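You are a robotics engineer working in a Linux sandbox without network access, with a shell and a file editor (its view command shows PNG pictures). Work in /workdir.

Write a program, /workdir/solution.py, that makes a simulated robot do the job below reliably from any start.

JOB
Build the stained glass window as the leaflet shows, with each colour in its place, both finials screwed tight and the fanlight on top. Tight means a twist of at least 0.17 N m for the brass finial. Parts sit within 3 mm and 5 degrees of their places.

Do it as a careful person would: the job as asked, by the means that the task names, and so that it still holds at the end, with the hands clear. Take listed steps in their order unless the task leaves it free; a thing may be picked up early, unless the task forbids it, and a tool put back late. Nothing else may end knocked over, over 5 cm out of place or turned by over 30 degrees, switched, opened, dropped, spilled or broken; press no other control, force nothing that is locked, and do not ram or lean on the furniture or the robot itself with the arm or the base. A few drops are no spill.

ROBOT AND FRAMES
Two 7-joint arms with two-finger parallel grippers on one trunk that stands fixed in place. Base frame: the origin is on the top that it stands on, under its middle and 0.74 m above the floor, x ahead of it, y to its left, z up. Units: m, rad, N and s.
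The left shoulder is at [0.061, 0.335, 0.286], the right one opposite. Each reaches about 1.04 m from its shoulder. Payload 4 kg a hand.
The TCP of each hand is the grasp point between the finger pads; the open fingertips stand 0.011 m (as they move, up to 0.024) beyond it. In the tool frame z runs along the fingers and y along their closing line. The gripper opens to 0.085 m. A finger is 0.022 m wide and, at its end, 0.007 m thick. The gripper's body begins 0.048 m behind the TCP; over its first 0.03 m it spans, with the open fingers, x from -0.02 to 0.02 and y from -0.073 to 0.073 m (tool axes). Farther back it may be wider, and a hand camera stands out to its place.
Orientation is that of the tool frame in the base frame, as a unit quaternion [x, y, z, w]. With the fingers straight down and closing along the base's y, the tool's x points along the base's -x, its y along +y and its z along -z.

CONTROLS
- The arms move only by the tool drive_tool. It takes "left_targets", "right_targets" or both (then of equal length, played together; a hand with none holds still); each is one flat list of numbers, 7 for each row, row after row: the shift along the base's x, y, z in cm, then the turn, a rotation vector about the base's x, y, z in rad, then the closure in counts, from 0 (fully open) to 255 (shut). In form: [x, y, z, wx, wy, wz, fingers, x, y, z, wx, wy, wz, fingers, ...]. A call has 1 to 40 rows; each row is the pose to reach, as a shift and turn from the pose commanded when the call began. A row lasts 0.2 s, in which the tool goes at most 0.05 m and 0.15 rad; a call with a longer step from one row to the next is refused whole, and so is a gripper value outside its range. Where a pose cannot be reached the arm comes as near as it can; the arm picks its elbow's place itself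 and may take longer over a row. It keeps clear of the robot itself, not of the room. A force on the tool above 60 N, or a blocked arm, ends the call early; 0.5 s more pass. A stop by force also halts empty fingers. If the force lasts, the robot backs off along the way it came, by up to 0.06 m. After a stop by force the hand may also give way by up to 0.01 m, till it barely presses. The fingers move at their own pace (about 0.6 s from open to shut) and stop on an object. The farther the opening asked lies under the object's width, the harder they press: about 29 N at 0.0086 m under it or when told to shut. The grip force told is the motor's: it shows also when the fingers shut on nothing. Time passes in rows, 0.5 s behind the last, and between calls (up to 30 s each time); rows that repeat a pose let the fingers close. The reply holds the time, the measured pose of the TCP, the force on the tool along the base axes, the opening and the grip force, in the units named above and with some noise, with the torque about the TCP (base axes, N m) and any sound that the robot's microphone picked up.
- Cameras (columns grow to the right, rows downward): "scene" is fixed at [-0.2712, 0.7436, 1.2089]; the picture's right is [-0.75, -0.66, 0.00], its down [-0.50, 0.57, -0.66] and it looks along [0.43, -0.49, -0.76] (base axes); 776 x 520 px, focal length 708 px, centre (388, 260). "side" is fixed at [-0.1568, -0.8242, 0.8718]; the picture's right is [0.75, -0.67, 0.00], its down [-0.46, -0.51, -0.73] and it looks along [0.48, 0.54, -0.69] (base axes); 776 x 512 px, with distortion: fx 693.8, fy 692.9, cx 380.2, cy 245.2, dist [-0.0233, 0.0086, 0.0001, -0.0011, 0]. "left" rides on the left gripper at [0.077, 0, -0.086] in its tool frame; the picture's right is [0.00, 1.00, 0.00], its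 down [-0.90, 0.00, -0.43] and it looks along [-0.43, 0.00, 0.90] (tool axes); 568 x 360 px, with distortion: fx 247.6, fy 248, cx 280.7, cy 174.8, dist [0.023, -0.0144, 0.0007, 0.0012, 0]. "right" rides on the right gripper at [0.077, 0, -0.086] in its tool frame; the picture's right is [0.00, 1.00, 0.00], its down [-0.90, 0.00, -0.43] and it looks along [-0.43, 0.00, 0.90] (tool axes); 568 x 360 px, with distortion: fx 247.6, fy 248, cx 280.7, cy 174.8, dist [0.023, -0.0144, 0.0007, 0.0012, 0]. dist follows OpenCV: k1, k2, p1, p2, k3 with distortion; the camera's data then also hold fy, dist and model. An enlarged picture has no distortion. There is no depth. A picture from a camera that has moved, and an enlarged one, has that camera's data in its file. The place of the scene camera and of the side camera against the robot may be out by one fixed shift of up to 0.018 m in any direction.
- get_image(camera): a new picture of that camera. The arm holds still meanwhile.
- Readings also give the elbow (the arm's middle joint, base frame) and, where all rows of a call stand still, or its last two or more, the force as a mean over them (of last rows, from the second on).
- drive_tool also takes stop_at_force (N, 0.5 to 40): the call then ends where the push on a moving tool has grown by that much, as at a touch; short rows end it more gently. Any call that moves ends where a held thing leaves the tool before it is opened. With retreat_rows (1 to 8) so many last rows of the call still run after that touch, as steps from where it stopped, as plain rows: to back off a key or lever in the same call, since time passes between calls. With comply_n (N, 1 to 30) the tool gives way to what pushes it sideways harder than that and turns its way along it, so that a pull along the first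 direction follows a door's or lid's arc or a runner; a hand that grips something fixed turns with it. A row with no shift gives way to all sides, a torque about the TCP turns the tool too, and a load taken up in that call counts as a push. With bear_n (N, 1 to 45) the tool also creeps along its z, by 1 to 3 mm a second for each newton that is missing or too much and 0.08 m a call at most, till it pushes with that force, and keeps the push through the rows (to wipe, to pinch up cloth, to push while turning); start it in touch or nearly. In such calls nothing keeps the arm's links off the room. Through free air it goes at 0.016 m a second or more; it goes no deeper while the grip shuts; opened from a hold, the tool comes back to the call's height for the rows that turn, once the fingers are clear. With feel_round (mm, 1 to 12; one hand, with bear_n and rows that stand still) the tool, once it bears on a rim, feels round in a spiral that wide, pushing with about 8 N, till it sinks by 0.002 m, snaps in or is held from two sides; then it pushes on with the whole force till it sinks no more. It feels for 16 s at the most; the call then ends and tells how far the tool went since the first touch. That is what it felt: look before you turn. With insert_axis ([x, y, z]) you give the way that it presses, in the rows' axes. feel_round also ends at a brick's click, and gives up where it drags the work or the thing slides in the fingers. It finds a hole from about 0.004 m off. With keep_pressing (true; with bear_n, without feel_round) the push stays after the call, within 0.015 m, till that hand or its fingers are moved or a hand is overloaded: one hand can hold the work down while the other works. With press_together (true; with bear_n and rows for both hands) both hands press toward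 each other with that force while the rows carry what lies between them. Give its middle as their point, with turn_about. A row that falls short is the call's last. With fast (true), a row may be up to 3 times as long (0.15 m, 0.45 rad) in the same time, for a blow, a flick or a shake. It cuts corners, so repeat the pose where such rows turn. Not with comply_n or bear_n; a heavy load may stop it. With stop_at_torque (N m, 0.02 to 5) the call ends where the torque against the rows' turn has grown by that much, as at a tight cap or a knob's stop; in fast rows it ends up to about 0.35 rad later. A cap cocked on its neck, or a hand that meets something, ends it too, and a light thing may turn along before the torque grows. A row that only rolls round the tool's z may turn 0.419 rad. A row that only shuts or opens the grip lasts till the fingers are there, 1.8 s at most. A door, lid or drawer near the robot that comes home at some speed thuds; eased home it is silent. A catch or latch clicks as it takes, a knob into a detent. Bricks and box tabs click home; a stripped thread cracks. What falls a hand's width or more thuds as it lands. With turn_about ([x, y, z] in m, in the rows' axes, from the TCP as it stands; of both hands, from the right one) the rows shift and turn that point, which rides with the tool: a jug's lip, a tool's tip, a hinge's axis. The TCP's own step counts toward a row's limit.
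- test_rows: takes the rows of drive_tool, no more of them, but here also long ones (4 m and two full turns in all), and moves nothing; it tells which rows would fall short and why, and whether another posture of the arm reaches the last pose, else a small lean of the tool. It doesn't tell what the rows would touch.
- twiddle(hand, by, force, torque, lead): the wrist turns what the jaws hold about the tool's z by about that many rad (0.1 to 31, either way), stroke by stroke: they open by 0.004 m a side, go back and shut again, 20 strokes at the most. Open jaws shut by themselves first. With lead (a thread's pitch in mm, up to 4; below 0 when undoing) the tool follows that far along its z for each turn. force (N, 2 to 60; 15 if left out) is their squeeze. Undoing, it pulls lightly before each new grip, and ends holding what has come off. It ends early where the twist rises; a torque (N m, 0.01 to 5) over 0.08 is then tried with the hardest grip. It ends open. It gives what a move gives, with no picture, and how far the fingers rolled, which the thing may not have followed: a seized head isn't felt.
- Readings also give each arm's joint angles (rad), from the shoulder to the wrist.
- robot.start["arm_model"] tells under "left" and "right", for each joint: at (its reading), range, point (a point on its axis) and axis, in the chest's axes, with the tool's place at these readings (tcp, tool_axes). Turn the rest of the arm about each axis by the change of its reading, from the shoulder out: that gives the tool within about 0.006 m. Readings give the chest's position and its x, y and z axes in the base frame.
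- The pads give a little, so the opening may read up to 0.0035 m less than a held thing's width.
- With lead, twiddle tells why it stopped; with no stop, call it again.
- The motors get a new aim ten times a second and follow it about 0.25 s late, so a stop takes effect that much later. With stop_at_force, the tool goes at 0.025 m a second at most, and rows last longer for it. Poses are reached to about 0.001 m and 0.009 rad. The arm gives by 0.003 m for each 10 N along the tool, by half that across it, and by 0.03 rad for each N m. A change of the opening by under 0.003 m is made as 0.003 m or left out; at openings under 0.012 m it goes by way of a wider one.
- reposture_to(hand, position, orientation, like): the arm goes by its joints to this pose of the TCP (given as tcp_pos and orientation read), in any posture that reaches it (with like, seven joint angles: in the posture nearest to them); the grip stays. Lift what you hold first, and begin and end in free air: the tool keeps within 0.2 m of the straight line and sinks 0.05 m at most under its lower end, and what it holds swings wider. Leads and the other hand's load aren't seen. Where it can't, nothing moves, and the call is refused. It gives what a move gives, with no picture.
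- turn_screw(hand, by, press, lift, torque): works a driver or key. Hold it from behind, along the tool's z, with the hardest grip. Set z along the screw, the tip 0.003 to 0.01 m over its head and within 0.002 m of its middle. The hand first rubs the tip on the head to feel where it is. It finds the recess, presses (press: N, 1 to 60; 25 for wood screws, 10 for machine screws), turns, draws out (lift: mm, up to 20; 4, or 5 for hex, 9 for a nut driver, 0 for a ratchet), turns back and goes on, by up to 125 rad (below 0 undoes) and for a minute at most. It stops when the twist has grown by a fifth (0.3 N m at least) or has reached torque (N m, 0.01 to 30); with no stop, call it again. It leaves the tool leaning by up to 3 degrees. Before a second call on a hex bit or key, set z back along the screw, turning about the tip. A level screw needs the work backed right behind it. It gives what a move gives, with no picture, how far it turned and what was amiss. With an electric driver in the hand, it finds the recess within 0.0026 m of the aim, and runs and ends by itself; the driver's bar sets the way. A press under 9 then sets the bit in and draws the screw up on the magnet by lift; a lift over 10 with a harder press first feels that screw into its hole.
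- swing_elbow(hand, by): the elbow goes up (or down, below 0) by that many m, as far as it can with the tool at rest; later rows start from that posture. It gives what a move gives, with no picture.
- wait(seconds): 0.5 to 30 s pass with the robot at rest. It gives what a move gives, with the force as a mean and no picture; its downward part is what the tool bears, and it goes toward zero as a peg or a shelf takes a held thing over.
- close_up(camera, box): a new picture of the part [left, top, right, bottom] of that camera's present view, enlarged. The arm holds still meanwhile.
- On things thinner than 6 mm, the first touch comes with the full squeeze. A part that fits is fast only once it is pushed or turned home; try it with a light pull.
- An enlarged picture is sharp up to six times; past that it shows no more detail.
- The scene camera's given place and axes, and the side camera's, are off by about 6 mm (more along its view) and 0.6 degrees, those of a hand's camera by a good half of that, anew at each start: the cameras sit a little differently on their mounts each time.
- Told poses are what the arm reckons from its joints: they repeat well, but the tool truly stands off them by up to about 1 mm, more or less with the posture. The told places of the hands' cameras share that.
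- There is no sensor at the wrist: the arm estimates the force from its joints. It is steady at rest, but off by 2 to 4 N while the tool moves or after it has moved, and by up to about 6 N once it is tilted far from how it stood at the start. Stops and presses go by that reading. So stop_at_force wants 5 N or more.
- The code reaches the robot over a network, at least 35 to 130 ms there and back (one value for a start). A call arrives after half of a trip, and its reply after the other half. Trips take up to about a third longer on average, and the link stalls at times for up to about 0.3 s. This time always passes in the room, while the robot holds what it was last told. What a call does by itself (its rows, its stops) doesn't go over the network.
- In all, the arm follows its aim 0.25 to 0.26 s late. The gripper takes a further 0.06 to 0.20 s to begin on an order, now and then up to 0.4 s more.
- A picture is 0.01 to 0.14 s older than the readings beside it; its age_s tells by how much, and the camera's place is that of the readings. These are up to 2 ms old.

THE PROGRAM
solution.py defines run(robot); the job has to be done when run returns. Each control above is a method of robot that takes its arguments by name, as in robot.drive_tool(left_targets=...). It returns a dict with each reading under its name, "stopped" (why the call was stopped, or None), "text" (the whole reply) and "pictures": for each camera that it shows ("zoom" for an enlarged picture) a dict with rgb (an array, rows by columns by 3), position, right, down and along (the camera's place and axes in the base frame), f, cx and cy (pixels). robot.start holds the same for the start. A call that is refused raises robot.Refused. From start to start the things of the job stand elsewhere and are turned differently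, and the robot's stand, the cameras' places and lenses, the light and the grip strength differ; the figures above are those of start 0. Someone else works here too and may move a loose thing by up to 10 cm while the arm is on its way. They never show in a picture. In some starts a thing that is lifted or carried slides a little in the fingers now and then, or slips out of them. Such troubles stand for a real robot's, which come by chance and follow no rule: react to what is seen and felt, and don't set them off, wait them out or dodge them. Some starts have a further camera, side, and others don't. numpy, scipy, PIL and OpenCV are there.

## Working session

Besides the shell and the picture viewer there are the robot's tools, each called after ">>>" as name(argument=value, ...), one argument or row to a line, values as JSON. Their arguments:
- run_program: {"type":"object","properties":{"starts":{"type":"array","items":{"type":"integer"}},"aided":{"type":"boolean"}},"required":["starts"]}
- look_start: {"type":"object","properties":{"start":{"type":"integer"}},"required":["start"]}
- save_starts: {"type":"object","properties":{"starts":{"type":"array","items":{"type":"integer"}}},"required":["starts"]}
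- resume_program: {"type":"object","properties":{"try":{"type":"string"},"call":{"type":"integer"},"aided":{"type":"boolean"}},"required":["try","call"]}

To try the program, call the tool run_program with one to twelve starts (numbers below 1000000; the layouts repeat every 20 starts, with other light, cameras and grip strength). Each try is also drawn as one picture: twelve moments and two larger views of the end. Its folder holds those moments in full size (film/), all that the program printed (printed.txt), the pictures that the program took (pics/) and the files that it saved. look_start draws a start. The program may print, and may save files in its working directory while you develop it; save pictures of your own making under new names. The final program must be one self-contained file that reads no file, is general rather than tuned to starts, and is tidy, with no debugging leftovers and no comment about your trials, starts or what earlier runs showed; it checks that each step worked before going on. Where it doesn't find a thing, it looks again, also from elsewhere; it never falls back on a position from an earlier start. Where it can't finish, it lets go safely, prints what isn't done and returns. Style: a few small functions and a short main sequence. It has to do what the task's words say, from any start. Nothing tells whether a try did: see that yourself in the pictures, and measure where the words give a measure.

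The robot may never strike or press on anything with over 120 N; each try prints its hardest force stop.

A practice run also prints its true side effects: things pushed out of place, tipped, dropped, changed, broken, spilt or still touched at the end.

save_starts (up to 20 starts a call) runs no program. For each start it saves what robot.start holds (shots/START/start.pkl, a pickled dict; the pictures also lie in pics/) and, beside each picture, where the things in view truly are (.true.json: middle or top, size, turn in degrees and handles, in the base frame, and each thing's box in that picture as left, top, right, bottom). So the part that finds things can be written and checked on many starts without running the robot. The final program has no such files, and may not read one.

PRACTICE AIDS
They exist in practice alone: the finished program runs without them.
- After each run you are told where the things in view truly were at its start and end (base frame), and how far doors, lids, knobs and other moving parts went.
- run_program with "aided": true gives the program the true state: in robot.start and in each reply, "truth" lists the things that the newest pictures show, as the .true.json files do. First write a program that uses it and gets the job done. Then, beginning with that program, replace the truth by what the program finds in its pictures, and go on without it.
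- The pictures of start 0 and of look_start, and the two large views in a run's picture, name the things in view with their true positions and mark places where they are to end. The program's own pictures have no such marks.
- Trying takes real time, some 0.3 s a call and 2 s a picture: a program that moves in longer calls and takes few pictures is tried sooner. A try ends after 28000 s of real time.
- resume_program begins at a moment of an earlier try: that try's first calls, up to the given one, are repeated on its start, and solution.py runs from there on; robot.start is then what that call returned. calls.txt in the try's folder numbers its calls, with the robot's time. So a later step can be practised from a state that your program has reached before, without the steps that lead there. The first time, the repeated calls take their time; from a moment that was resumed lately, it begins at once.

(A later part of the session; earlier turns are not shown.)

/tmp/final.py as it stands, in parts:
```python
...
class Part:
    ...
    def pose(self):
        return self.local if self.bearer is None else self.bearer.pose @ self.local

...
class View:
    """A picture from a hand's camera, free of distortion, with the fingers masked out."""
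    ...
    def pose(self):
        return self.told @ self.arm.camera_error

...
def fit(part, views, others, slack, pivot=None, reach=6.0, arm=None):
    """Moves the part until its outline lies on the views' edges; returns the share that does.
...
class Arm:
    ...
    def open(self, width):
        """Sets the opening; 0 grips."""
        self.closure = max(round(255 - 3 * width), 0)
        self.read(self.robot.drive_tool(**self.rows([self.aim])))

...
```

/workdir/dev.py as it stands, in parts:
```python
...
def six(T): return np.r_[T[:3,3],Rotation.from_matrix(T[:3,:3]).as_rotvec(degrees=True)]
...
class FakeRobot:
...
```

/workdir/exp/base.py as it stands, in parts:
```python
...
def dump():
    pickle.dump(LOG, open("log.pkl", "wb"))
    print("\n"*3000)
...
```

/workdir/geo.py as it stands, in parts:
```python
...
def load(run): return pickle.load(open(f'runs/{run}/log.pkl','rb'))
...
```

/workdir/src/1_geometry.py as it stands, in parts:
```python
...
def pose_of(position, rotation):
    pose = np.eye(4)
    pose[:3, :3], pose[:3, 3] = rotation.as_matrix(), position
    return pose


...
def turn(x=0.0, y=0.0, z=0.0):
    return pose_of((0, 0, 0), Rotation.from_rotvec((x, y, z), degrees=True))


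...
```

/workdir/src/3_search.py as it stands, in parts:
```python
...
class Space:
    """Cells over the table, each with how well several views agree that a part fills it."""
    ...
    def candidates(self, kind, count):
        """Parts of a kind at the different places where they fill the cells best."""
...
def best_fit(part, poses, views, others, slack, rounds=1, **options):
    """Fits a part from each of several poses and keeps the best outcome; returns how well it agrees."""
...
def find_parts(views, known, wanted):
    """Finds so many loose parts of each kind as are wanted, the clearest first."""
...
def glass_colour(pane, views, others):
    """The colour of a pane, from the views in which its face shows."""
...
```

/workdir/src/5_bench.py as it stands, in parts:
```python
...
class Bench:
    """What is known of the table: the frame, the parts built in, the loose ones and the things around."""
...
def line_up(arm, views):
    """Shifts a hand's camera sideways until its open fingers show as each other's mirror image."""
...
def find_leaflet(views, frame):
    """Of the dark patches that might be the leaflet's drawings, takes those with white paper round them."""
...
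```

```bash
cd /workdir && cat src/1_geometry.py; cat tmp/t82.py; cat runs/043_start127/printed.txt | head -40; ls runs/043_start127
```

```text
"""Builds the stained glass window of the leaflet.

The hand cameras look the table over, and the parts' outlines are fitted to their pictures. Then, in the
leaflet's order, each part is looked at closely, picked up, felt into its place and checked there. After
any mishap the table is looked over anew, and a fallen part is stood up or passed to the other hand.

Lengths are in mm, poses are 4 x 4 matrices in the base frame. A part's own axes are those it has in
the window: x across the window, y along it, z up, with the origin under its middle.
"""
import contextlib
import functools
import itertools
from collections import Counter, namedtuple

import cv2
import numpy as np
from numpy.linalg import inv, norm
from scipy.spatial import ConvexHull
from scipy.spatial.transform import Rotation


# ---------------------------------------------------------------- poses and shapes

def pose_of(position, rotation):
    pose = np.eye(4)
    pose[:3, :3], pose[:3, 3] = rotation.as_matrix(), position
    return pose


def shift(x=0.0, y=0.0, z=0.0):
    return pose_of((x, y, z), Rotation.identity())


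def turn(x=0.0, y=0.0, z=0.0):
    return pose_of((0, 0, 0), Rotation.from_rotvec((x, y, z), degrees=True))


def motion(six):
    """The pose for a shift in mm followed by a rotation vector in degrees."""
    return shift(*six[:3]) @ turn(*six[3:])


def carry(pose, points):
    return np.asarray(points, float) @ pose[:3, :3].T + pose[:3, 3]


def gap(start, end):
    """The shift (mm) and the turn (rad) from one pose to another, in base axes."""
    return end[:3, 3] - start[:3, 3], Rotation.from_matrix(end[:3, :3] @ start[:3, :3].T).as_rotvec()


def between(start, end, step, twist):
    """Poses on the straight way from start to end, at most step mm and twist rad apart."""
    way, spin = gap(start, end)
    count = int(max(norm(way) / step, norm(spin) / twist)) + 1
    first = Rotation.from_matrix(start[:3, :3])
    return [pose_of(start[:3, 3] + way * k, Rotation.from_rotvec(spin * k) * first)
            for k in np.arange(1, count + 1) / count]


def turned(pose, rotation):
    """A pose turned on the spot by a rotation in base axes."""
    return pose_of(pose[:3, 3], rotation * Rotation.from_matrix(pose[:3, :3]))


def angle(a, b):
    return np.degrees(np.arccos(np.clip(np.dot(a, b) / norm(a) / norm(b), -1, 1)))


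def box(xs, ys, zs):
    """Corners of a box; a single number stands for plus and minus that much."""
    return np.array(list(itertools.product(*[(-s, s) if np.isscalar(s) else s for s in (xs, ys, zs)])), float)


def lathe(*rings, y=0.0, sides=12):
    """Corners of an upright round solid, from (radius, height) pairs."""
    turns = np.arange(sides) * 2 * np.pi / sides
    return np.array([(r * np.cos(a), y + r * np.sin(a), z) for r, z in rings for a in turns])


class Shape:
    """A union of convex solids, with points sampled along their edges."""

    def __init__(self, *solids, spacing=2.5):
        self.solids, self.corners, self.planes, samples = solids, np.vstack(solids), [], []
        self.middle = (self.corners.min(0) + self.corners.max(0)) / 2
        self.radius = norm(self.corners - self.middle, axis=1).max()
        for solid in solids:
            hull = ConvexHull(solid)
            normals = hull.equations[:, :3]
            self.planes.append(np.unique(hull.equations.round(4), axis=0))
            for i, j in ((i, j) for i, near in enumerate(hull.neighbors) for j in near if i < j):
                if normals[i] @ normals[j] < 0.9999:
                    a, b = solid[np.intersect1d(hull.simplices[i], hull.simplices[j])]
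                    count = int(norm(b - a) / spacing) + 2
                    samples += [(a + (b - a) * (k + 0.5) / count, (b - a) / norm(b - a), normals[i], normals[j])
                                for k in range(count)]
        self.edges, self.tangents, self.left_faces, self.right_faces = np.array(samples).transpose(1, 0, 2)

    def distance(self, points):
        """About how far points lie outside the shape (below 0: inside)."""
        return np.min([(points @ planes[:, :3].T + planes[:, 3]).max(1) for planes in self.planes], axis=0)


PITCH = 60.5       # from bar to bar
POST_Y = 125.0     # from the frame's middle to a stud
SILL_TOP, POST_TOP, RAIL_TOP = 30.0, 180.0, 194.0
FOOT = 14.0        # the straight part under the fanlight's arc
ARC = [(x, 75 * np.cos(a), FOOT + 75 * np.sin(a)) for x in (-3.1, 3.1) for a in np.linspace(0, np.pi, 25)]
SHAPES = {
    "frame": Shape(np.vstack([box(19.5, 146, (23, 25.5)), box(9, 135, (14, SILL_TOP))]),
                   *[box(9, (113 * s, 135 * s), (SILL_TOP, POST_TOP)) for s in (-1, 1)],
                   *[lathe((3, POST_TOP), (3, 204.5), y=POST_Y * s) for s in (-1, 1)]),
    "bar": Shape(np.vstack([box(6, 2, (0,)), box(8.8, 4.8, (6, 23))]), box(9, 8.8, (23, 173.8)),
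                 lathe((2.5, 173.8), (2.5, 181), (0.6, 186.5), sides=8)),
    "pane": Shape(box(3.1, 24.8, (0.3, 49.7))),
    "lying pane": Shape(box(25, 25, (8, 14))),
    "rail": Shape(box(12, 140, (0, 14)), box(9.5, 81.5, (14, 24))),
    "slot": Shape(box(3.6, 76, (23.5, 24))),
    "finial": Shape(lathe((9, 0), (9, 3), (6, 7)), lathe((6, 7), (12.3, 12.5), (12.3, 23.5), (0.8, 39.3))),
    "fanlight": Shape(np.vstack([box(3.1, 75, (0,)), ARC])),
    "slab": Shape(box(50, 165, (0, 24)), spacing=8),
    "leaflet": Shape(np.vstack([box((0, 170), 212, (0,)), box((150, 155), 212, (265,))]), spacing=8),
    "drawings": Shape(*[carry(turn(y=30), box(4, *spans)) for spans in (((68, 138), (28, 75)), ((-180, -19), (38, 59)))]),
}
from dev import *
import time
def mk(fx=380,fy=20,n=16):
    b=Bench(FakeRobot()); b.frame.local=shift(fx,fy,0); b.leaflet=Part('leaflet',shift(528,-403,0))
    for _ in range(n): b.built.append(b.open_places.pop(0))
    b.loose=[Part('fanlight',shift(495,310,8))]
    b.fixtures+=[Part('holder',shift(390,y,0),shape=HOLDERS['bar']) for y in (250,310,370)]+[Part('holder',shift(495,310,0),shape=HOLDERS['fanlight'])]
    for a in b.arms: a.rest=hand_pose((300,620*a.side,430),180); a.pose=a.aim=a.rest; a.park=lambda:True
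    return b
def fin(x,y,z,yaw,tip=90): return Part('finial',shift(x,y,z)@turn(z=yaw)@turn(x=tip)@shift(z=-19.6))
if __name__=='__main__':
  for x,y,z,tip in [(250,364,20,90),(490,70,12,126)]:
    for yaw in (0,60,90,180,250):
        b=mk(); p=fin(x,y,z,yaw,tip); b.loose.append(p); out=[]; t=time.time()
        try:
            for _ in range(5):
                pl=first_plan(b,b.open_places[0],[p]); b.tried.append(pl)
                if pl.purpose=='build': break
                last=pl.goal@inv(pl.held)
                going=next(b.routes(pl.arm,shift(z=40)@pl.hand,shift(z=40)@last,pl.grip.width,(p,pl.held)),[last])
                out.append('%s%d d%.0f up%.1f h%.0f'%(pl.arm.name[0],pl.grip.width,norm(Part('finial',pl.goal).middle-p.middle),pl.goal[2,2],max(q[2,3] for q in going)))
                p.put(pl.goal,None); straighten(p)
        except Mishap as e: out.append(str(e))
        print((x,y,tip,yaw),' | '.join(out),'%.0fs'%(time.time()-t))
the yellow pane slipped out of the fingers
the yellow pane is not where it was
the yellow pane is not where it was
no yellow pane is found within reach
no yellow pane is found within reach
no yellow pane is found within reach
no yellow pane is found within reach
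no yellow pane is found within reach
no yellow pane is found within reach
no yellow pane is found within reach
no yellow pane is found within reach
no yellow pane is found within reach
no yellow pane is found within reach
no yellow pane is found within reach
no yellow pane is found within reach
no yellow pane is found within reach
no yellow pane is found within reach
no yellow pane is found within reach
no yellow pane is found within reach
no yellow pane is found within reach
no yellow pane is found within reach
no yellow pane is found within reach
no yellow pane is found within reach
no yellow pane is found within reach
no yellow pane is found within reach
Not done: yellow pane, blue pane, red pane, red pane, blue pane, rail, finial, finial, fanlight
calls.txt
film
film.png
pics
printed.txt
solution.py
```

```bash
cd /workdir && cat src/2_vision.py src/3_search.py
```

```text
# ---------------------------------------------------------------- pictures

class Part:
    """A thing with a pose, told from whatever bears it: the table (None), the frame or a hand."""

    def __init__(self, kind, local, bearer=None, colour=None, shape=None):
        self.kind, self.local, self.bearer, self.colour = kind, local, bearer, colour
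        self.shape, self.home = shape or SHAPES[kind], None

    def __str__(self):
        return f"{self.colour} {self.kind}" if self.colour else self.kind

    @property
    def pose(self):
        return self.local if self.bearer is None else self.bearer.pose @ self.local

    @property
    def middle(self):
        return carry(self.pose, self.shape.middle)

    @property
    def bottom(self):
        return carry(self.pose, self.shape.corners)[:, 2].min()

    def put(self, pose, bearer):
        self.bearer, self.local = bearer, pose if bearer is None else inv(bearer.pose) @ pose

    def solids(self):
        return [carry(self.pose, solid) for solid in self.shape.solids]


def separation(one, other):
    """About how far two things are apart, up to 40 mm."""
    if norm(one.middle - other.middle) > one.shape.radius + other.shape.radius + 40:
        return 40.0
    least = 40.0
    for a, b in ((one, other), (other, one)):
        points = carry(inv(b.pose) @ a.pose, a.shape.edges)
        points = points[((points > b.shape.corners.min(0) - 40) & (points < b.shape.corners.max(0) + 40)).all(1)]
        least = b.shape.distance(points).min(initial=least)
    return least


class View:
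    """A picture from a hand's camera, free of distortion, with the fingers masked out."""

    def __init__(self, picture, arm):
        self.arm, self.hand = arm, arm.pose
        axes = np.array([picture[key] for key in ("right", "down", "along")]).T
        self.told = pose_of(1000 * np.array(picture["position"]), Rotation.from_matrix(axes))
        self.lens = np.array([[picture["f"], 0, picture["cx"] - 0.5],
                              [0, picture.get("fy", picture["f"]), picture["cy"] - 0.5], [0, 0, 1]])
        rgb = cv2.undistort(np.float32(picture["rgb"]), self.lens, np.array(picture.get("dist", [0.0] * 5)))
        rgb = cv2.GaussianBlur(rgb, (0, 0), 0.7)
        self.rgb, self.logs = np.uint8(rgb + 0.5), np.log(rgb + 4)
        self.masked = self.draw([carry(arm.pose, solid) for solid in fingers(arm.width, 3)])
        self.masked[:3], self.masked[-3:], self.masked[:, :3], self.masked[:, -3:] = 1, 1, 1, 1

    @property
    def pose(self):
        return self.told @ self.arm.camera_error

    def project(self, points):
        """The pixels and depths of points."""
        inside = carry(inv(self.pose), points)
        depth = np.maximum(inside[:, 2], 3.0)
        return inside[:, :2] / depth[:, None] * self.lens.diagonal()[:2] + self.lens[:2, 2], depth

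    def draw(self, solids):
        """A mask of the pixels that convex solids cover."""
        mask = np.zeros(self.rgb.shape[:2], np.uint8)
        for solid in solids:
            pixels, depth = self.project(solid)
            if depth.max() > 20:
                outline = cv2.convexHull(np.clip(pixels, -8000, 8000).astype(np.float32))
                cv2.fillConvexPoly(mask, np.round(outline * 4).astype(np.int32), 1, shift=2)
        return mask

    def shows(self, points):
        return sample(self.masked, self.project(points)[0]) == 0

    def hidden(self, part, others):
        """A mask of where the fingers or other parts keep a part's outline from showing."""
        return self.masked | self.draw([solid for other in others if other is not part for solid in other.solids()])


def sample(image, pixels):
    """An image's values at pixels; beyond its border the border's own."""
    index = np.clip(np.rint(pixels), 0, np.array(image.shape[1::-1]) - 1).astype(int)
    return image[index[..., 1], index[..., 0]]


def outline(view, part, covered):
    """Where the part should stand out against a bright ground: points, their pixels and outward normals."""
    shape, pose = part.shape, part.pose
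    rays = shape.edges - carry(inv(pose), view.pose[:3, 3])
    rim = (rays * shape.left_faces).sum(1) * (rays * shape.right_faces).sum(1) < 0
    if part.bearer is None and part.kind in ("bar", "pane", "fanlight") and pose[2, 2] > 0.9:
        rim &= shape.edges[:, 2] > 14      # the foot is hidden in its holder
    points = carry(pose, shape.edges[rim])
    pixels, depth = view.project(points)
    along = view.project(carry(pose, (shape.edges + shape.tangents)[rim]))[0] - pixels
    outward = view.project(carry(pose, (shape.edges + shape.left_faces + shape.right_faces)[rim]))[0] - pixels
    normals = along[:, ::-1] * (1, -1) / (norm(along, axis=1, keepdims=True) + 1e-9)
    normals *= np.sign((normals * outward).sum(1, keepdims=True))
    scale = view.lens[0, 0] / depth
    probes = pixels[:, None] + normals[:, None] * np.stack([2 + 0 * scale, 3 + 1.5 * scale], 1)[..., None]
    clear = ~sample(covered, probes).any(1) & (sample(view.masked, pixels) == 0)
    return points[clear], pixels[clear], normals[clear], scale[clear]


def edge_offsets(view, pixels, normals, reach, part):
    """How far along its normal, within reach pixels, each pixel meets the end of a part's wood or brass."""
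    steps = np.arange(-np.ceil(reach.max()) - 2.5, np.ceil(reach.max()) + 2.6, 0.5)
    lines = (pixels[:, None] + normals[:, None] * steps[:, None]).astype(np.float32)
    rgb, logs = (np.float32(cv2.remap(image, lines, None, cv2.INTER_LINEAR, borderMode=cv2.BORDER_REPLICATE))
                 for image in (view.rgb, view.logs))
    change = norm(rgb[:, 5:-1] - rgb[:, 1:-5], axis=2)
    inner, outer = rgb[:, 2:-6], rgb[:, 6:-2]
    contrast = change[:, 1:-1] / (norm(inner + outer, axis=2) + 35)
    # Only the tint tells a part from its shadow: it is higher for wood or brass than for the table and the trays.
    shadowed = part.kind != "slot" and not isinstance(part.bearer, Arm)
    tint = logs @ np.float32([0, 1, -1] if part.kind == "finial" else [shadowed, -2 * shadowed, shadowed])
    fading = np.maximum(tint[:, :-8], tint[:, 2:-6]) - tint[:, 8:]      # a pane's rim is narrow
    likely = np.clip(fading / 0.2 + 0.2 * (outer[..., 2] > inner[..., 2]), 0, 1)
    if part.kind == "finial":      # the green slab is much like brass
        likely *= rgb[:, :-8, 0] > 1.06 * rgb[:, :-8, 1]
    peaks = (change[:, 1:-1] >= change[:, :-2]) & (change[:, 1:-1] > change[:, 2:])
    merit = peaks * contrast * likely * np.maximum(1 - (steps[4:-4] / (reach[:, None] + 0.5)) ** 2, 0)
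    rows, best = np.arange(len(pixels)), merit.argmax(1)
    before, peak, after = (change[rows, best + k] for k in range(3))
    offsets = steps[best + 4] + 0.25 * (after - before) / np.maximum(2 * peak - before - after, 1e-6)
    return np.where(merit.max(1) > 0.03, offsets, np.nan)


def misfits(view, part, hidden, reach):
    """The outline's misfit in mm, with its points and the directions in space that it is measured in."""
    points, pixels, normals, scale = outline(view, part, hidden | view.draw(part.solids()))
    if not len(points):
        return np.zeros(0), points, points, scale
    offsets = edge_offsets(view, pixels, normals, np.maximum(reach * scale, 2), part)
    inside = carry(inv(view.pose), points)
    directions = np.c_[normals, -(normals * inside[:, :2]).sum(1) / inside[:, 2]] @ view.pose[:3, :3].T
    return offsets / scale, points, directions, scale


def leverage(pose, points, directions):
    """How a small motion about a pose's axes moves points in their directions."""
    turning = np.cross(points - pose[:3, 3], directions) * np.radians(1)
    return np.c_[directions @ pose[:3, :3], turning @ pose[:3, :3]]


def fit(part, views, others, slack, pivot=None, reach=6.0, arm=None):
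    """Moves the part until its outline lies on the views' edges; returns the share that does.

    slack is how far it may be off, in mm and degrees, about its pivot. With an arm, the error of that
    arm's camera is fitted as well, such that it stays lined up with the fingertips.
    """
    about, tips = shift(*(part.shape.middle if pivot is None else pivot)), shift(0, 22, 108)
    stiffness = 1 / np.r_[slack, np.array([0.001, 3, 3, 0.4, 0.4, 0.4]) * (1 if arm else 1e-6)] ** 2
    moved, masks = np.zeros(12), [view.hidden(part, others) for view in views]
    for width in reach * np.array([1, 1, 0.7, 0.5, 0.35, 0.25, 0.2]):
        matrix, wanted = np.diag(stiffness), -stiffness * moved
        for view, hidden in zip(views, masks):
            offsets, points, directions, scale = misfits(view, part, hidden, width)
            rows = np.c_[leverage(part.pose @ about, points, directions), -leverage(view.pose @ tips, points, directions)]
            noise = 0.3 + 0.7 / scale
            weights = np.nan_to_num(1 / (1 + (offsets / np.maximum(width / 2, 0.5 / scale)) ** 2) ** 2 / noise ** 2)
            matrix += rows.T @ (rows * weights[:, None])
            wanted += rows.T @ (weights * np.nan_to_num(offsets))
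        change = np.linalg.solve(matrix, wanted)
        moved += change
        part.local = part.local @ about @ motion(change[:6]) @ inv(about)
        if arm:
            arm.camera_error = arm.camera_error @ tips @ motion(change[6:]) @ inv(tips)
    return agreement(part, views, masks)


def agreement(part, views, masks):
    """The share of the part's outline that lies on an edge in the views."""
    found = [misfits(view, part, hidden, 1.5) for view, hidden in zip(views, masks)]
    close = np.concatenate([np.abs(offsets) < 0.5 + 0.7 / scale for offsets, _, _, scale in found])
    return close.sum() / (len(close) + 5)


# ---------------------------------------------------------------- finding parts

CELL, GRID_LOW, GRID_SIZE = 4.0, np.array([70.0, -640.0, -2.0]), np.array([168, 300, 58])
LYING = {"bar": [turn(x=90), turn(y=90)], "pane": [turn(y=90)], "fanlight": [turn(y=90)],
         "rail": [turn(y=90)], "finial": [turn(x=90)]}
# Hues are the logarithms of red over green and of green over blue, less those of the table top.
HUES = {"red": (0.95, -0.1), "yellow": (0.15, 0.45), "green": (-0.45, 0.3), "blue": (0.05, -0.9),
        "wood": (0.35, 0.0), "holder": (-0.27, -0.28), "shade": (0.03, 0.04)}


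def colours(view):
    """Per pixel, against the table top: by how much it is darker, and its hue."""
    spots = np.mgrid[150:560:15, -540:440:15, 0:1].reshape(3, -1).T
    spots = view.project(spots[view.shows(spots)])[0]
    light, hues = view.logs[..., 2], view.logs[..., :2] - view.logs[..., 1:]
    return np.percentile(sample(light, spots), 60) - light, hues - np.percentile(sample(hues, spots), 80, axis=0)


def tones(view):
    """Per pixel: whether it is as dark as a part, whether it is brass, and how much it counts."""
    darkness, hues = colours(view)
    dark = np.clip((darkness - 0.5) / 0.25, 0, 1)
    shadow = dark * ((norm(hues - HUES["holder"], axis=2) < 0.25) | (norm(hues - HUES["shade"], axis=2) < 0.11))
    dark = cv2.dilate(dark - shadow, np.ones((3, 3)))
    brass = np.clip(np.minimum(hues[..., 1] - 0.1, hues[..., 1] - hues[..., 0]) / 0.14, 0, 1)
    return np.uint8(np.dstack([dark, brass, np.maximum(1 - 0.6 * shadow, dark)]) * 255) * (1 - view.masked[..., None])


def level_of(view, image, level):
    """An image of a view, laid on one level of the grid."""
    cells = shift(*GRID_LOW) @ [[0, CELL, 0], [CELL, 0, 0], [0, 0, CELL * level], [0, 0, 1]]
    return np.float32(cv2.warpPerspective(image, view.lens @ inv(view.pose)[:3] @ cells, tuple(GRID_SIZE[1::-1]),
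                                          flags=cv2.INTER_LINEAR | cv2.WARP_INVERSE_MAP))


def filling(votes):
    """From summed tones, how surely cells are filled by something dark, and by brass."""
    dark, brass, counted = np.moveaxis(votes, -1, 0) / 255
    return np.exp(0.5 * (dark - counted)) * np.clip(dark / 3, 0, 1) ** 2, (brass / np.maximum(counted, 3)) ** 2


class Space:
    """Cells over the table, each with how well several views agree that a part fills it."""

    def __init__(self, views):
        self.views, self.random = views, np.random.default_rng(0)
        images = [tones(view) for view in views]
        ground = sum(level_of(view, image, 0.5) for view, image in zip(views, images))
        bright = ground[..., 0] < 0.4 * ground[..., 2]
        xs, ys = (np.flatnonzero(bright.mean(1 - k) > 0.45)[[0, -1]] * CELL + GRID_LOW[k] for k in (0, 1))
        self.table = box(xs, ys, (0,))
        images = [image * view.draw([self.table])[..., None] for view, image in zip(views, images)]
        levels = (sum(level_of(view, image, level) for view, image in zip(views, images)) for level in range(GRID_SIZE[2]))
        self.cells = np.argwhere(np.dstack([np.maximum(*filling(votes)) > 0.1 for votes in levels])[1:-1, 1:-1, 1:-1]) + 1
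        self.points = self.cells * CELL + GRID_LOW
        self.pixels = [np.int16(np.rint(view.project(self.points)[0].clip(-9, 9999))) for view in views]
        self.votes = np.array([sample(image, pixels) for image, pixels in zip(images, self.pixels)])

    def explain(self, part):
        """Takes back the votes of the pixels that a known part accounts for."""
        for view, votes, pixels in zip(self.views, self.votes, self.pixels):
            votes[sample(cv2.dilate(view.draw(part.solids()), np.ones((5, 5))), pixels) > 0] = 0

    def candidates(self, kind, count):
        """Parts of a kind at the different places where they fill the cells best."""
        field = np.zeros(GRID_SIZE, np.float32)
        field[tuple(self.cells.T)] = filling(self.votes.sum(0, dtype=np.float32))[kind == "finial"]
        for _ in range(count):
            if (field > 0.3).any():
                part = Part(kind, self.search(kind, field))
                field[tuple(self.cells[part.shape.distance(carry(inv(part.pose), self.points)) < 4].T)] = 0
                yield part

    def search(self, kind, field):
        """The pose in which a part that lies low enough to rest on something fills a field best."""
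        shape, random, loose, count = SHAPES[kind], self.random, kind in LYING, 8000
        points = random.uniform(shape.corners.min(0) - 10, shape.corners.max(0) + 10, (count, 3))
        distance = shape.distance(points)
        body, shell = points[distance < -1][:80] - shape.middle, points[(distance > 5) & (distance < 10)][:80] - shape.middle
        rests = Rotation.from_matrix([pose[:3, :3] for pose in [np.eye(4)] + LYING.get(kind, [])])
        turns = Rotation.from_rotvec(random.normal(0, 0.6, (count, 3)) * (random.random((count, 1)) < 0.3 * loose)) \
            * Rotation.from_euler("z", random.uniform(0, 2 * np.pi, count)) * rests[random.integers(len(rests), size=count)]
        middles = random.choice(np.argwhere(field > 0.3), count) * CELL + GRID_LOW - turns.apply(random.choice(body, count))
        for spread in (12, 9, 6, 4, 3, 2, 1.5, 1, 0):
            if not loose:
                middles[:, 2] = shape.middle[2]
            spots = np.float32(np.r_[body, shell] / CELL) @ np.float32(turns.inv().as_matrix())
            spots += (middles - GRID_LOW)[:, None] / CELL + 0.5
            index = np.int16(spots).clip(0, np.int16(GRID_SIZE - 1))
            filled = field[index[..., 0], index[..., 1], index[..., 2]]
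            scores = filled[:, :len(body)].mean(1) - 0.8 * filled[:, len(body):].mean(1)
            scores -= np.clip((index[:, :len(body), 2].min(1) * CELL - 42) / 100, 0, 0.3)
            best = np.repeat(np.argsort(-scores)[:15 + int(12 * spread)], 12)
            noise = random.normal(0, spread / 2, (len(best), 6)) * (np.arange(len(best)) % 12 > 0)[:, None]
            middles = middles[best] + noise[:, :3]
            turns = Rotation.from_rotvec(noise[:, 3:] * (loose, loose, 1) / shape.radius) * turns[best]
        return pose_of(middles[0], turns[0]) @ shift(*-shape.middle)


def about_middle(part, turns):
    return [part.pose @ shift(*part.shape.middle) @ change @ shift(*-part.shape.middle) for change in turns]


def twins(part, step=90):
    """The poses in which a part is just as it is now; those of a round one in steps of so many degrees."""
    flips = (0, 90, 180, 270) if part.kind == "pane" else (0,)
    spins = range(0, 360, step if part.kind == "finial" else 180)
    return about_middle(part, [turn(x=flip) @ turn(z=spin) for flip in flips for spin in spins])


def straighten(part):
    """Of its twin poses, gives a part the most upright one that has its x axis level and ahead, above the table."""
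    pose = max(twins(part, 5), key=lambda pose: pose[2, 2] - abs(pose[2, 0]) + 0.3 * pose[0, 0] * (pose[2, 2] > 0.7))
    if part.kind == "fanlight" and part.bearer is None and pose[2, 2] > 0.9:      # it stands on its straight edge
        pose = pose @ shift(z=FOOT) @ turn(x=-np.degrees(np.arctan2(pose[2, 1], pose[2, 2]))) @ shift(z=-FOOT)
    part.put(shift(z=max(-Part(part.kind, pose).bottom, 0)) @ pose, part.bearer)


def guesses(part):
    """Poses of a part that look much alike from afar."""
    if part.kind == "finial":
        lying = [turn(z=yaw) @ turn(x=90) for yaw in range(0, 360, 30)]
        spots = [part.middle] + [(*part.middle[:2], 12.5)] * int(15 < part.middle[2] < 32)
        return [part.pose] + [shift(*spot) @ pose @ shift(*-part.shape.middle) for spot in spots for pose in [np.eye(4)] + lying]
    if part.kind == "rail":
        level = np.degrees(np.arctan2(part.pose[2, 0], part.pose[2, 2]))
        return [part.pose @ shift(z=z) @ turn(y=level + roll) @ shift(z=-z) for z in (7, 12) for roll in (0, 30, -30, 90, -90, 180)]
    if part.kind == "bar":
        poses = about_middle(part, [turn(x=end) @ turn(z=roll) for end in (0, 180) for roll in (0, 45, 90)])
        return [pose for pose in poses if pose[2, 2] > -0.7]
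    if part.kind == "fanlight":      # it may lean in a slot, or stand on the slot's rim
        return [part.pose @ change for change in (turn(), turn(y=8), turn(y=-8), shift(z=10))]
    return [part.pose]


def oddness(part):
    """How much it speaks against a pose that it is sunk into the table, upside down, or one that a finial topples from."""
    up = part.pose[2, 2] if part.bearer is None else 1
    return max(-2 - part.bottom, 0) / 30 + 0.1 * (part.kind == "rail" and up < -0.7 or part.kind == "finial" and 0.2 < up < 0.993)


def best_fit(part, poses, views, others, slack, rounds=1, **options):
    """Fits a part from each of several poses and keeps the best outcome; returns how well it agrees."""
    results = []
    for _ in range(rounds):
        for pose in poses:
            part.put(pose, part.bearer)
            results.append((fit(part, views, others, slack, **options) - oddness(part), part.pose))
        results.sort(key=lambda result: -result[0])
        poses = [pose for _, pose in results[:3]]
    part.put(poses[0], part.bearer)
    return results[0][0]


def slid_along(part, views, others):
    """The pose in which a part agrees best with the views when it is shifted along itself."""
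    length, masks = np.eye(3)[np.ptp(part.shape.corners, axis=0).argmax()], [view.hidden(part, others) for view in views]
    slid = [part.pose @ shift(*way * length) for way in np.arange(-0.6, 0.6, 2 / part.shape.radius) * part.shape.radius]
    return max([part.pose] + slid, key=lambda pose: agreement(Part(part.kind, pose), views, masks))


def grooves(pose, views, masks):
    """From -1 to 1, how well the views show dark lines where a bar in this pose has its grooves."""
    dark = []
    for (view, hidden), face in itertools.product(zip(views, masks), (pose, pose @ turn(z=180))):
        left, middle, right = (view.project(carry(face, [(x, 9, z) for z in range(40, 170, 4)]))[0] for x in (-6.3, 0, 6.3))
        shown = (sample(hidden, middle) == 0) & (norm(left - right, axis=1) > 6) & (carry(inv(face), view.pose[:3, 3])[1] > 9)
        red = view.rgb[..., 0]
        dark += list((sample(red, middle) < 0.88 * np.minimum(sample(red, left), sample(red, right)))[shown])
    return (2 * sum(dark) - len(dark)) / (len(dark) + 20)


def identify(part, views, others):
    """Settles how a loose part lies, from a rough pose; returns how well that agrees with the views."""
    views = [view for view in views if view.shows(carry(part.pose, part.shape.edges)).mean() > 0.3]
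    slack, quality = (5, 5, 5, 10, 10, 0.01 if part.kind == "finial" else 10), 0.0
    for _ in range(3 * (len(views) > 1)):
        before = quality
        straighten(part)
        poses = [shift(z=max(-Part(part.kind, pose).bottom, 0)) @ pose for pose in guesses(part)]
        poses += [shift(z=-drop) @ part.pose for drop in (8, 16) if part.bearer]
        quality = best_fit(part, poses, views, others, slack, rounds=1 + (part.kind == "finial"))
        if quality > 0.3:
            best_fit(part, [shift(z=z) @ slid for slid in [slid_along(part, views, others)] for z in (0, 5, -5)], views, others, slack)
            quality = best_fit(part, [slid_along(part, views, others)], views, others, slack, reach=3)
        if not max(0.3, before + 0.02) < quality < 0.75:
            break
    if part.kind == "bar":
        masks = [view.hidden(part, others) for view in views]
        part.put(max(about_middle(part, (turn(), turn(z=90))), key=lambda pose: grooves(pose, views, masks)), part.bearer)
    straighten(part)
    return quality + 0.15 * (part.kind == "finial")      # the gleam of brass blots out some of its outline


def rests(part, others):
    """Whether a part is low enough to lie on the table or in a holder, or else touches something."""
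    return part.bottom < 35 or any(separation(part, other) < 3 for other in others)


def overlap(part, other):
    return (other.shape.distance(carry(inv(other.pose) @ part.pose, part.shape.edges)) < 1).mean() > 0.15


def find_parts(views, known, wanted):
    """Finds so many loose parts of each kind as are wanted, the clearest first."""
    space, found = Space(views), []
    for part in known:
        space.explain(part)
    for needed in (0.7, 0.6, 0.55, 0.5, 0.4):
        for kind in ("bar", "rail", "fanlight", "pane", "finial"):
            missing = wanted[kind] - sum(part.kind == kind for part in found)
            seen = list(space.candidates(kind, missing and missing + 2))
            if kind == "pane":      # seen from above, a lying one fills a whole block of cells
                blocks = space.candidates("lying pane", min(missing, 2))
                seen += [Part(kind, block.pose @ shift(-25, 0, 11) @ turn(y=90)) for block in blocks]
            rated = [(identify(part, views, known + found), part) for part in seen]
            for quality, part in sorted(rated, key=lambda entry: -entry[0]):
                if missing and quality > needed and rests(part, known) and not any(overlap(part, other) for other in known + found):
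                    missing -= 1
                    found.append(part)
                    space.explain(part)
    for part in found:
        identify(part, views, known + found)
    return found


def glass_colour(pane, views, others):
    """The colour of a pane, from the views in which its face shows."""
    face = carry(pane.pose, np.mgrid[0:1, -13:14:2, 18:40:2].reshape(3, -1).T)
    votes = np.zeros(len(HUES))
    for view in views:
        facing = np.cos(np.radians(angle(view.pose[:3, 3] - pane.middle, pane.pose[:3, 0])))
        if abs(facing) > 0.25 and view.shows(face).any():
            nearer = [part for part in others if carry(inv(pane.pose), part.middle)[0] * np.sign(facing) > 2]
            pixels = view.project(face)[0]
            hues = sample(colours(view)[1], pixels)[sample(view.hidden(pane, nearer), pixels) == 0]
            votes += abs(facing) * np.bincount(norm(hues[:, None] - list(HUES.values()), axis=2).argmin(1), minlength=len(HUES))
    return list(HUES)[votes[:4].argmax()] if votes[:4].max() > 5 else None
```

```bash
cd /workdir && cat dev.py | head -80; cat tmp/t91.py; head -5 runs/043_start127/calls.txt; wc -l runs/043_start127/calls.txt; ls runs/043_start127/pics | wc -l; cat mk
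```

```text
# offline helpers
import pickle,glob,numpy as np,cv2,types
np.set_printoptions(precision=2,suppress=True,linewidth=200)
src=''.join(open(f).read() for f in sorted(glob.glob('/workdir/src/*.py')))
exec(compile(src,'sol','exec'))
class FakeArm:
    def __init__(s,name): s.name=name; s.camera_error=np.eye(4)
def oldviews(run,arms=None):
    arms=arms or {n:FakeArm(n) for n in('left','right')}; V=[]
    for e in pickle.load(open(f'/workdir/runs/{run}/log.pkl','rb')):
        if e.get('hand') not in arms or 'pic' not in e: V.append(None); continue
        a=arms[e['hand']]
        if 'pose' in e: a.pose=e['pose']; a.width=e['width']
        else: a.pose=pose_of(e['p']*1000,Rotation.from_matrix(e['R'])); a.width=e['w']*1000
        v=View(e['pic'],a); v.tag=e['tag']; v.entry=e; v.tool=a.pose; V.append(v)
    return V,arms
def overlay(v,parts,others=None,k=2,crop=None,mask=True,text=''):
    im=(255*(np.clip(v.rgb[:,:,::-1],0,255)/255.)**0.7).astype(np.uint8)
    im=cv2.resize(im,None,fx=k,fy=k,interpolation=cv2.INTER_CUBIC)
    if mask:
        cs,_=cv2.findContours(cv2.resize(v.masked,None,fx=k,fy=k,interpolation=cv2.INTER_NEAREST),cv2.RETR_LIST,cv2.CHAIN_APPROX_SIMPLE); cv2.drawContours(im,cs,-1,(255,128,0),1)
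    for p in parts:
        off,pts,_,sc=misfits(v,p,v.hidden(p,parts if others is None else others),1.5)
        if not len(pts): continue
        for (x,y),o,s in zip(v.project(pts)[0],off,sc):
            cv2.circle(im,(int(((x+.5)*k-.5)*8),int(((y+.5)*k-.5)*8)),8,(0,255,0) if abs(o)<.5+.7/s else (255,0,255),-1,cv2.LINE_AA,3)
    if crop is not None:
        c=(v.project(carry(crop.pose,crop.shape.corners))[0]+.5)*k; lo=np.maximum(c.min(0)-20,0).astype(int); hi=np.maximum(c.max(0)+20,lo+5).astype(int)
        im=im[lo[1]:hi[1],lo[0]:hi[0]].copy()
    if text and im.size: cv2.putText(im,text,(4,14),0,.5,(0,255,255),1)
    return im
def sheet(ims,cols,out='/workdir/tmp/a.png',size=None):
    ims=[i for i in ims if i.size]
    if size: ims=[cv2.resize(i,None,fx=min(size[0]/i.shape[1],size[1]/i.shape[0]),fy=min(size[0]/i.shape[1],size[1]/i.shape[0]),interpolation=cv2.INTER_AREA) for i in ims]
    H=max(i.shape[0] for i in ims);W=max(i.shape[1] for i in ims)
    M=np.zeros(((len(ims)+cols-1)//cols*H,cols*W,3),np.uint8)
    for n,i in enumerate(ims): M[n//cols*H:n//cols*H+i.shape[0],n%cols*W:n%cols*W+i.shape[1]]=i
    cv2.imwrite(out,M)
def six(T): return np.r_[T[:3,3],Rotation.from_matrix(T[:3,:3]).as_rotvec(degrees=True)]
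def load(run):
    V,A=oldviews(run); P,E=pickle.load(open(f'/workdir/runs/{run}/found.pkl','rb'))
    for n in A: A[n].camera_error=E[n]
    return [v for v in V if v],A,[Part(k,p) for k,p in P]
def readlog(run):
    f=open(sorted(glob.glob(f'/workdir/runs/{run}/log.pk?')+glob.glob(f'/workdir/runs/{run}_*/log.pk?'))[0],'rb'); L=[]
    if f.name.endswith('pkl'): return pickle.load(f)
    while True:
        try: L.append(pickle.load(f))
        except Exception: return L
def runviews(run):
    L=readlog(run); V=[]; arms={n:FakeArm(n) for n in('left','right')}
    for e in L:
        a=arms[e['hand']]; a.pose=e['pose']; a.width=e['width']; a.camera_error=e['error']
        v=View(e['pic'],a); v.tag=e['tag']; v.entry=e; v.tool=a.pose; v.index=len(V); V.append(v)
    return V,arms
def scene_of(v,key='after'):
    s=v.entry.get(key) or v.entry['before']
    return [Part(k,p,None,c) for k,p,c,b,l in s]
def load2(run):
    V,A=runviews(run); P,E=pickle.load(open(glob.glob(f'/workdir/runs/{run}*')[0]+'/found.pkl','rb'))
    for n in A: A[n].camera_error=E[n]
    return V,A,[Part(k,p) for k,p in P]
class FakeRobot:
    class Refused(Exception): pass
    start={f'{n}_{k}':v for n in('left','right') for k,v in dict(tcp_pos=[.3,.62*(1 if n=='left' else -1),.43],orientation=[1,0,0,0],grip_width=.085,elbow=[0,0,.7],**{'joint angles':[0]*7}).items()}
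    def test_rows(s,**k): return dict(text='every row is in reach')
def bench_of(entry,key='before',filled=None):
    b=Bench(FakeRobot()); S=entry[key]
    b.frame.local=S[0][1]; b.leaflet=Part('leaflet',S[1][1])
    for k,p,c,bearer,l in S[2:]:
        if bearer=='frame': b.built.append(Part(k,l,b.frame,c))
        else: b.loose.append(Part(k,p,None,c))
    for a in b.arms:
        a.rest=hand_pose((300,620*a.side,430),180); a.pose=a.aim=a.rest; a.park=lambda:True
        if a.name==entry['hand']: a.pose=a.aim=entry['pose']; a.width=entry['width']
    return b
import sys,glob,json,cv2,numpy as np
d=glob.glob(f'/workdir/runs/{sys.argv[1]}')[0]
P=sorted(glob.glob(d+'/pics/*.png'),key=lambda f:int(f.split('/')[-1].split('_')[0]))
J=[json.load(open(p[:-3]+'json')) for p in P]
z=[j['position'][2] for j in J]
hi=[0.485<h<0.50 for h in z]
starts=[i for i in range(35,len(P)-4) if all(hi[i:i+5]) and not hi[i-1]]
print([(P[i].split('/')[-1]) for i in starts])
ims=[]
for i in starts:
    for k in (3,2,1):
        a=cv2.imread(P[i-k]); a=(255*(a/255.)**.75).astype(np.uint8); cv2.putText(a,P[i-k].split('/')[-1],(5,18),0,.6,(0,255,255),2); ims.append(a)
cv2.imwrite('/workdir/tmp/a.png',np.vstack([np.hstack(ims[i:i+3]) for i in range(0,len(ims),3)]))
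1 0.9 s drive_tool
2 2.4 s drive_tool
3 7.9 s reposture_to
4 8.7 s drive_tool
5 9.5 s drive_tool
2534 runs/043_start127/calls.txt
1088
#!/bin/bash
# mk 'MODES dict'
cd /workdir; (cat src/*.py | sed 's/^def run(robot):/def build(robot):/'; cat exp/hooks.py exp/mix.py; echo "MODES = ${1:-dict()}") > solution.py; python3 -m py_compile solution.py
```

```bash
cd /workdir && cat tmp/ends.py; awk '{print $4}' runs/043_start127/calls.txt | uniq -c | tail -60 | awk '{printf "%s×%s ", $2,$1}'; echo; ls runs/043_start127/pics | sort -n | tail -6; python3 - <<'E'
import glob,json
P=sorted(glob.glob('/workdir/runs/043_start127/pics/*.json'),key=lambda f:int(f.split('/')[-1].split('_')[0]))
print(json.load(open(P[-1])))
for p in P:
    j=json.load(open(p)); z=j['position'][2]
    if not 0.47<z<0.51: print(p.split('/')[-1][:-5], [round(1000*x) for x in j['position']], end=' | ')
E
```

```text
import sys,glob,cv2,numpy as np
ims=[]
for d in sorted(glob.glob(f'/workdir/runs/{sys.argv[1]}_*')):
    p=sorted(glob.glob(d+'/pics/*.png'),key=lambda f:int(f.split('/')[-1].split('_')[0]))[-1]
    a=cv2.imread(p); a=(255*(a/255.)**.75).astype(np.uint8); cv2.putText(a,d[-8:],(5,18),0,.6,(0,255,255),2); ims.append(a)
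M=np.vstack([np.hstack(ims[i:i+3]) for i in range(0,len(ims),3)]); cv2.imwrite('/workdir/tmp/a.png',M)
drive_tool×1 get_image×1 test_rows×1 drive_tool×1 get_image×1 test_rows×1 drive_tool×1 get_image×1 test_rows×1 drive_tool×1 get_image×1 test_rows×1 drive_tool×1 get_image×1 drive_tool×1 reposture_to×1 test_rows×1 drive_tool×1 get_image×1 test_rows×1 drive_tool×1 get_image×1 test_rows×1 drive_tool×1 get_image×1 test_rows×1 drive_tool×1 get_image×1 test_rows×1 drive_tool×1 get_image×1 test_rows×1 drive_tool×1 get_image×1 test_rows×1 drive_tool×1 get_image×1 test_rows×1 drive_tool×1 get_image×1 test_rows×1 drive_tool×1 get_image×1 drive_tool×1 reposture_to×1 test_rows×1 drive_tool×1 test_rows×1 drive_tool×3 get_image×1 test_rows×1 drive_tool×2 get_image×1 test_rows×1 drive_tool×2 get_image×1 drive_tool×1 reposture_to×1 test_rows×12 drive_tool×4 
2580_right.json
2580_right.png
2584_right.json
2584_right.png
2588_right.json
2588_right.png
{'position': [0.3252, -0.18, 0.1752], 'right': [0.7088, -0.7054, -0.0039], 'down': [-0.629, -0.6345, 0.4492], 'along': [-0.3193, -0.3161, -0.8934], 'f': 247.6, 'cx': 280.7, 'cy': 174.8, 'fy': 248.0, 'dist': [0.023, -0.0144, 0.0007, 0.0012, 0], 'model': 'radial', 'age_s': 0.083}
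000_left [466, 38, 392] | 000_scene [901, -65, 970] | 000_side [-318, 610, 690] | 000_right [362, -444, 438] | 082_left [380, -108, 376] | 084_left [200, -109, 376] | 087_left [396, 18, 376] | 089_left [199, 145, 376] | 091_left [379, 145, 376] | 099_right [381, 147, 377] | 101_right [201, 148, 376] | 103_right [397, 21, 375] | 106_right [200, -107, 375] | 108_right [381, -107, 375] | 119_left [203, 173, 353] | 122_left [381, 176, 352] | 126_left [292, 174, 327] | 144_left [380, -118, 309] | 157_left [380, -116, 345] | 164_left [201, 296, 407] | 167_left [381, 297, 351] | 170_left [291, 296, 326] | 188_left [380, -54, 307] | 200_left [382, -55, 346] | 206_left [201, 235, 408] | 209_left [382, 235, 352] | 212_left [291, 234, 328] | 227_left [381, 6, 310] | 239_left [380, 5, 346] | 248_right [150, -576, 239] | 251_right [329, -577, 239] | 254_right [240, -577, 214] | 268_right [381, -147, 344] | 279_right [379, -147, 346] | 288_right [482, -423, 290] | 291_right [302, -422, 235] | 295_right [391, -424, 211] | 308_right [380, 66, 346] | 319_right [382, 66, 346] | 327_right [226, -422, 237] | 331_right [407, -419, 236] | 334_right [316, -421, 212] | 346_right [380, -27, 346] | 357_right [380, -27, 346] | 364_right [300, -422, 236] | 367_right [481, -422, 236] | 370_right [391, -421, 211] | 383_right [381, 33, 345] | 393_right [381, 34, 346] | 401_right [301, -498, 237] | 404_right [482, -496, 237] | 407_right [391, -498, 213] | 418_right [379, -148, 345] | 429_right [380, -148, 346] | 440_right [150, -545, 212] | 443_right [328, -548, 212] | 446_right [238, -540, 188] | 460_right [379, -110, 323] | 470_right [379, -88, 345] | 479_right [255, -458, 250] | 482_right [166, -405, 280] | 485_right [166, -443, 228] | 498_right [381, 65, 372] | 509_right [379, 126, 344] | 517_right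 [330, -372, 250] | 520_right [239, -320, 280] | 523_right [240, -360, 228] | 612_right [203, -294, 244] | 616_right [380, -297, 209] | 619_right [286, -300, 202] | 639_right [291, -342, 257] | 642_right [416, -213, 201] | 645_right [353, -278, 177] | 720_right [208, -288, 243] | 724_right [384, -291, 209] | 731_right [292, -294, 201] | 751_right [293, -337, 257] | 754_right [420, -211, 202] | 757_right [358, -274, 178] | 893_right [390, -243, 199] | 897_right [264, -116, 254] | 901_right [326, -180, 174] | 1134_right [390, -242, 199] | 1138_right [265, -114, 254] | 1142_right [327, -179, 174] | 1760_right [389, -242, 199] | 1764_right [262, -116, 254] | 1768_right [326, -180, 175] | 2214_right [390, -243, 199] | 2218_right [262, -115, 255] | 2222_right [326, -180, 175] | 2580_right [390, -242, 199] | 2584_right [263, -116, 255] | 2588_right [325, -180, 175] | 
```

```bash
cd /workdir && cat > tmp/t92.py <<'E'
from dev import *
import json,sys,time
def pic(run,name):
    d=f'/workdir/runs/{run}/pics/{name}'
    j=json.load(open(d+'.json')); j['rgb']=cv2.imread(d+'.png')[:,:,::-1].copy(); return j
def pviews(run,lo,hi,arms,width=85):
    V=[]
    for f in sorted(glob.glob(f'/workdir/runs/{run}/pics/*.json'),key=lambda f:int(f.split('/')[-1].split('_')[0])):
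        n=f.split('/')[-1][:-5]; k,h=n.split('_')
        if lo<=int(k)<=hi and h in arms:
            j=pic(run,n); a=arms[h]
            told=pose_of(1000*np.array(j['position']),Rotation.from_matrix(np.array([j[x] for x in('right','down','along')]).T))
            cam=pose_of((77,0,-86),Rotation.from_matrix(np.array([[0,1,0],[-.9,0,-.43],[-.43,0,.9]]).T))
            a.pose=told@inv(cam); a.width=width
            v=View(j,a); v.name=n; V.append(v)
    return V
if __name__=='__main__':
    b=Bench(FakeRobot()); A={a.name:a for a in b.arms}
    run='043_start127'
    V=pviews(run,1,110,A)
    print(len(V))
    sp=Space(V[:18]); poses=[f.pose@turn(z=180*(f.pose[0,0]<0)) for f in sp.candidates('frame',2)]
    print(best_fit(b.frame,poses,V[:18],[],(5,5,.1,.02,.02,2),reach=12),six(b.frame.pose))
    for arm in b.arms:
        own=[v for v in V if v.arm is arm]
        for reach in (9,5,4):
            line_up(arm,own); q=fit(b.frame,own,[],(5,5,.1,.02,.02,2),reach=reach,arm=arm)
        print(q,six(arm.camera_error))
    b.leaflet=find_leaflet(V,b.frame); print(six(b.leaflet.pose))
    b.loose=find_parts(V,[b.frame,b.leaflet],Counter(p.kind for p in b.open_places))
    for p in b.loose:
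        if p.kind=='pane': p.colour=glass_colour(p,V,b.loose)
        print(p,six(p.pose))
    pickle.dump((b.frame.pose,b.leaflet.pose,[a.camera_error for a in b.arms],[(p.kind,p.pose,p.colour) for p in b.loose]),open('/workdir/tmp/s127.pkl','wb'))
E
time ./py tmp/t92.py; grep -n "" runs/043_start127/calls.txt | sed -n '505,620p' | awk '{print $2,$4}' | uniq -f1 -c | awk '{printf "%s:%s×%s ", $2,$3,$1}'
```

```text
28
0.49146666666666666 [279.02  17.7    0.05  -0.     0.    -0.22]
0.8568610258658483 [ 0.28  3.98  2.85 -0.17 -0.14 -0.5 ]
0.8162650602409639 [-2.3   0.09 -2.67 -0.36  0.04  0.43]
[ 439.72 -413.29   -0.      0.      0.      0.07]
bar [290.6  250.96   8.37   0.06   0.04   0.93]
rail [352.99 349.75  12.61  -0.68 -23.19  -3.19]
fanlight [395.95 310.88   6.99  -0.    -0.07  -0.02]
blue pane [ 389.86 -503.19    6.55   -1.09    1.25   -0.22]
red pane [ 165.39 -343.2     6.85    0.09   -1.08    0.13]
blue pane [ 164.77 -503.39    7.03   -0.51    0.83    0.08]
red pane [ 239.43 -503.74    7.06   -1.11    1.75    0.21]
yellow pane [ 240.72 -342.89    7.03   -0.21   -1.01    0.2 ]
red pane [ 391.06 -341.77    6.65    0.6    -1.11    0.21]
yellow pane [ 389.34 -422.85    6.66   -0.64    1.53    0.33]
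blue pane [ 315.97 -342.32    6.56    0.47   -1.1     0.88]
finial [243.26 259.49  20.94  68.2  -77.6  -73.23]
finial [204.15 381.19  19.29 -45.14  93.6  -94.62]
bar [290.8  370.6    7.84  -0.19  -0.06   0.59]
bar [290.91 311.02   8.39   0.06   0.01  -0.08]
green pane [ 165.31 -422.8     6.81    0.78   -0.44   -0.95]
green pane [ 238.54 -423.4     6.65   -0.59    1.92   -0.59]
blue pane [ 314.58 -503.12    7.02   -0.97    1.52    0.24]
red pane [ 314.94 -422.77    6.7    -0.15    0.78    0.52]
634.8:get_image×1 634.9:test_rows×1 637.5:drive_tool×1 637.5:get_image×1 637.6:test_rows×1 639.4:drive_tool×1 639.5:get_image×1 639.6:test_rows×1 641.2:drive_tool×1 641.3:get_image×1 641.4:test_rows×1 644.5:drive_tool×1 644.6:get_image×1 644.7:test_rows×1 646.2:drive_tool×1 646.3:get_image×1 646.4:test_rows×1 648.1:drive_tool×1 648.2:get_image×1 648.3:test_rows×1 650.9:drive_tool×1 651.0:get_image×1 652.0:drive_tool×1 655.9:reposture_to×1 656.0:test_rows×1 660.1:drive_tool×1 660.2:get_image×1 660.2:test_rows×1 662.4:drive_tool×1 662.5:get_image×1 662.5:test_rows×1 665.1:drive_tool×1 665.2:get_image×1 665.3:test_rows×1 667.8:drive_tool×1 667.9:get_image×1 668.0:test_rows×1 669.6:drive_tool×1 669.7:get_image×1 669.8:test_rows×1 672.9:drive_tool×1 673.0:get_image×1 673.1:test_rows×1 675.2:drive_tool×1 675.3:get_image×1 675.4:test_rows×1 677.0:drive_tool×1 677.1:get_image×1 677.2:test_rows×1 680.9:drive_tool×1 681.0:get_image×1 682.8:drive_tool×1 689.3:reposture_to×1 712.4:test_rows×1 713.8:drive_tool×1 714.0:test_rows×1 715.6:drive_tool×4 722.4:swing_elbow×1 723.7:drive_tool×1 723.8:get_image×1 724.0:test_rows×1 725.7:drive_tool×1 727.5:swing_elbow×1 727.6:get_image×1 727.8:test_rows×1 729.0:drive_tool×1 729.0:get_image×1 733.8:drive_tool×1 743.1:reposture_to×1 743.3:test_rows×2 745.2:drive_tool×7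 766.9:reposture_to×1 768.1:test_rows×1 769.5:drive_tool×1 769.6:test_rows×1 771.2:drive_tool×3 774.2:get_image×1 774.4:test_rows×1 776.5:drive_tool×1 776.6:get_image×1 776.7:test_rows×1 777.9:drive_tool×1 778.0:get_image×1 778.8:drive_tool×4 789.1:reposture_to×1 790.3:drive_tool×1 790.4:test_rows×1 793.4:drive_tool×1 793.4:get_image×1 793.5:test_rows×1 795.7:drive_tool×1 795.8:get_image×1 795.9:test_rows×1 799.4:drive_tool×1 799.5:get_image×1 799.7:test_rows×1 801.8:drive_tool×1 801.9:get_image×1 802.0:test_rows×1 803.8:drive_tool×1 803.9:get_image×1 
real	6m18.065s
user	3m57.776s
sys	0m1.239s
```

```bash
cd /workdir && uptime && nproc && python3 - <<'E'
import cv2,numpy as np
ims=[]
for n in (523,612,616,619,639,642,645,720,757,893,897,901):
    a=cv2.imread(f'/workdir/runs/043_start127/pics/{n}_right.png'); a=(255*(a/255.)**.75).astype(np.uint8); cv2.putText(a,str(n),(5,18),0,.6,(0,255,255),2); ims.append(a)
cv2.imwrite('/workdir/tmp/a.png',np.vstack([np.hstack(ims[i:i+3]) for i in range(0,len(ims),3)]))
E
```

```text
 13:47:29 up  6:07,  0 users,  load average: 0.96, 0.83, 0.65
2
```

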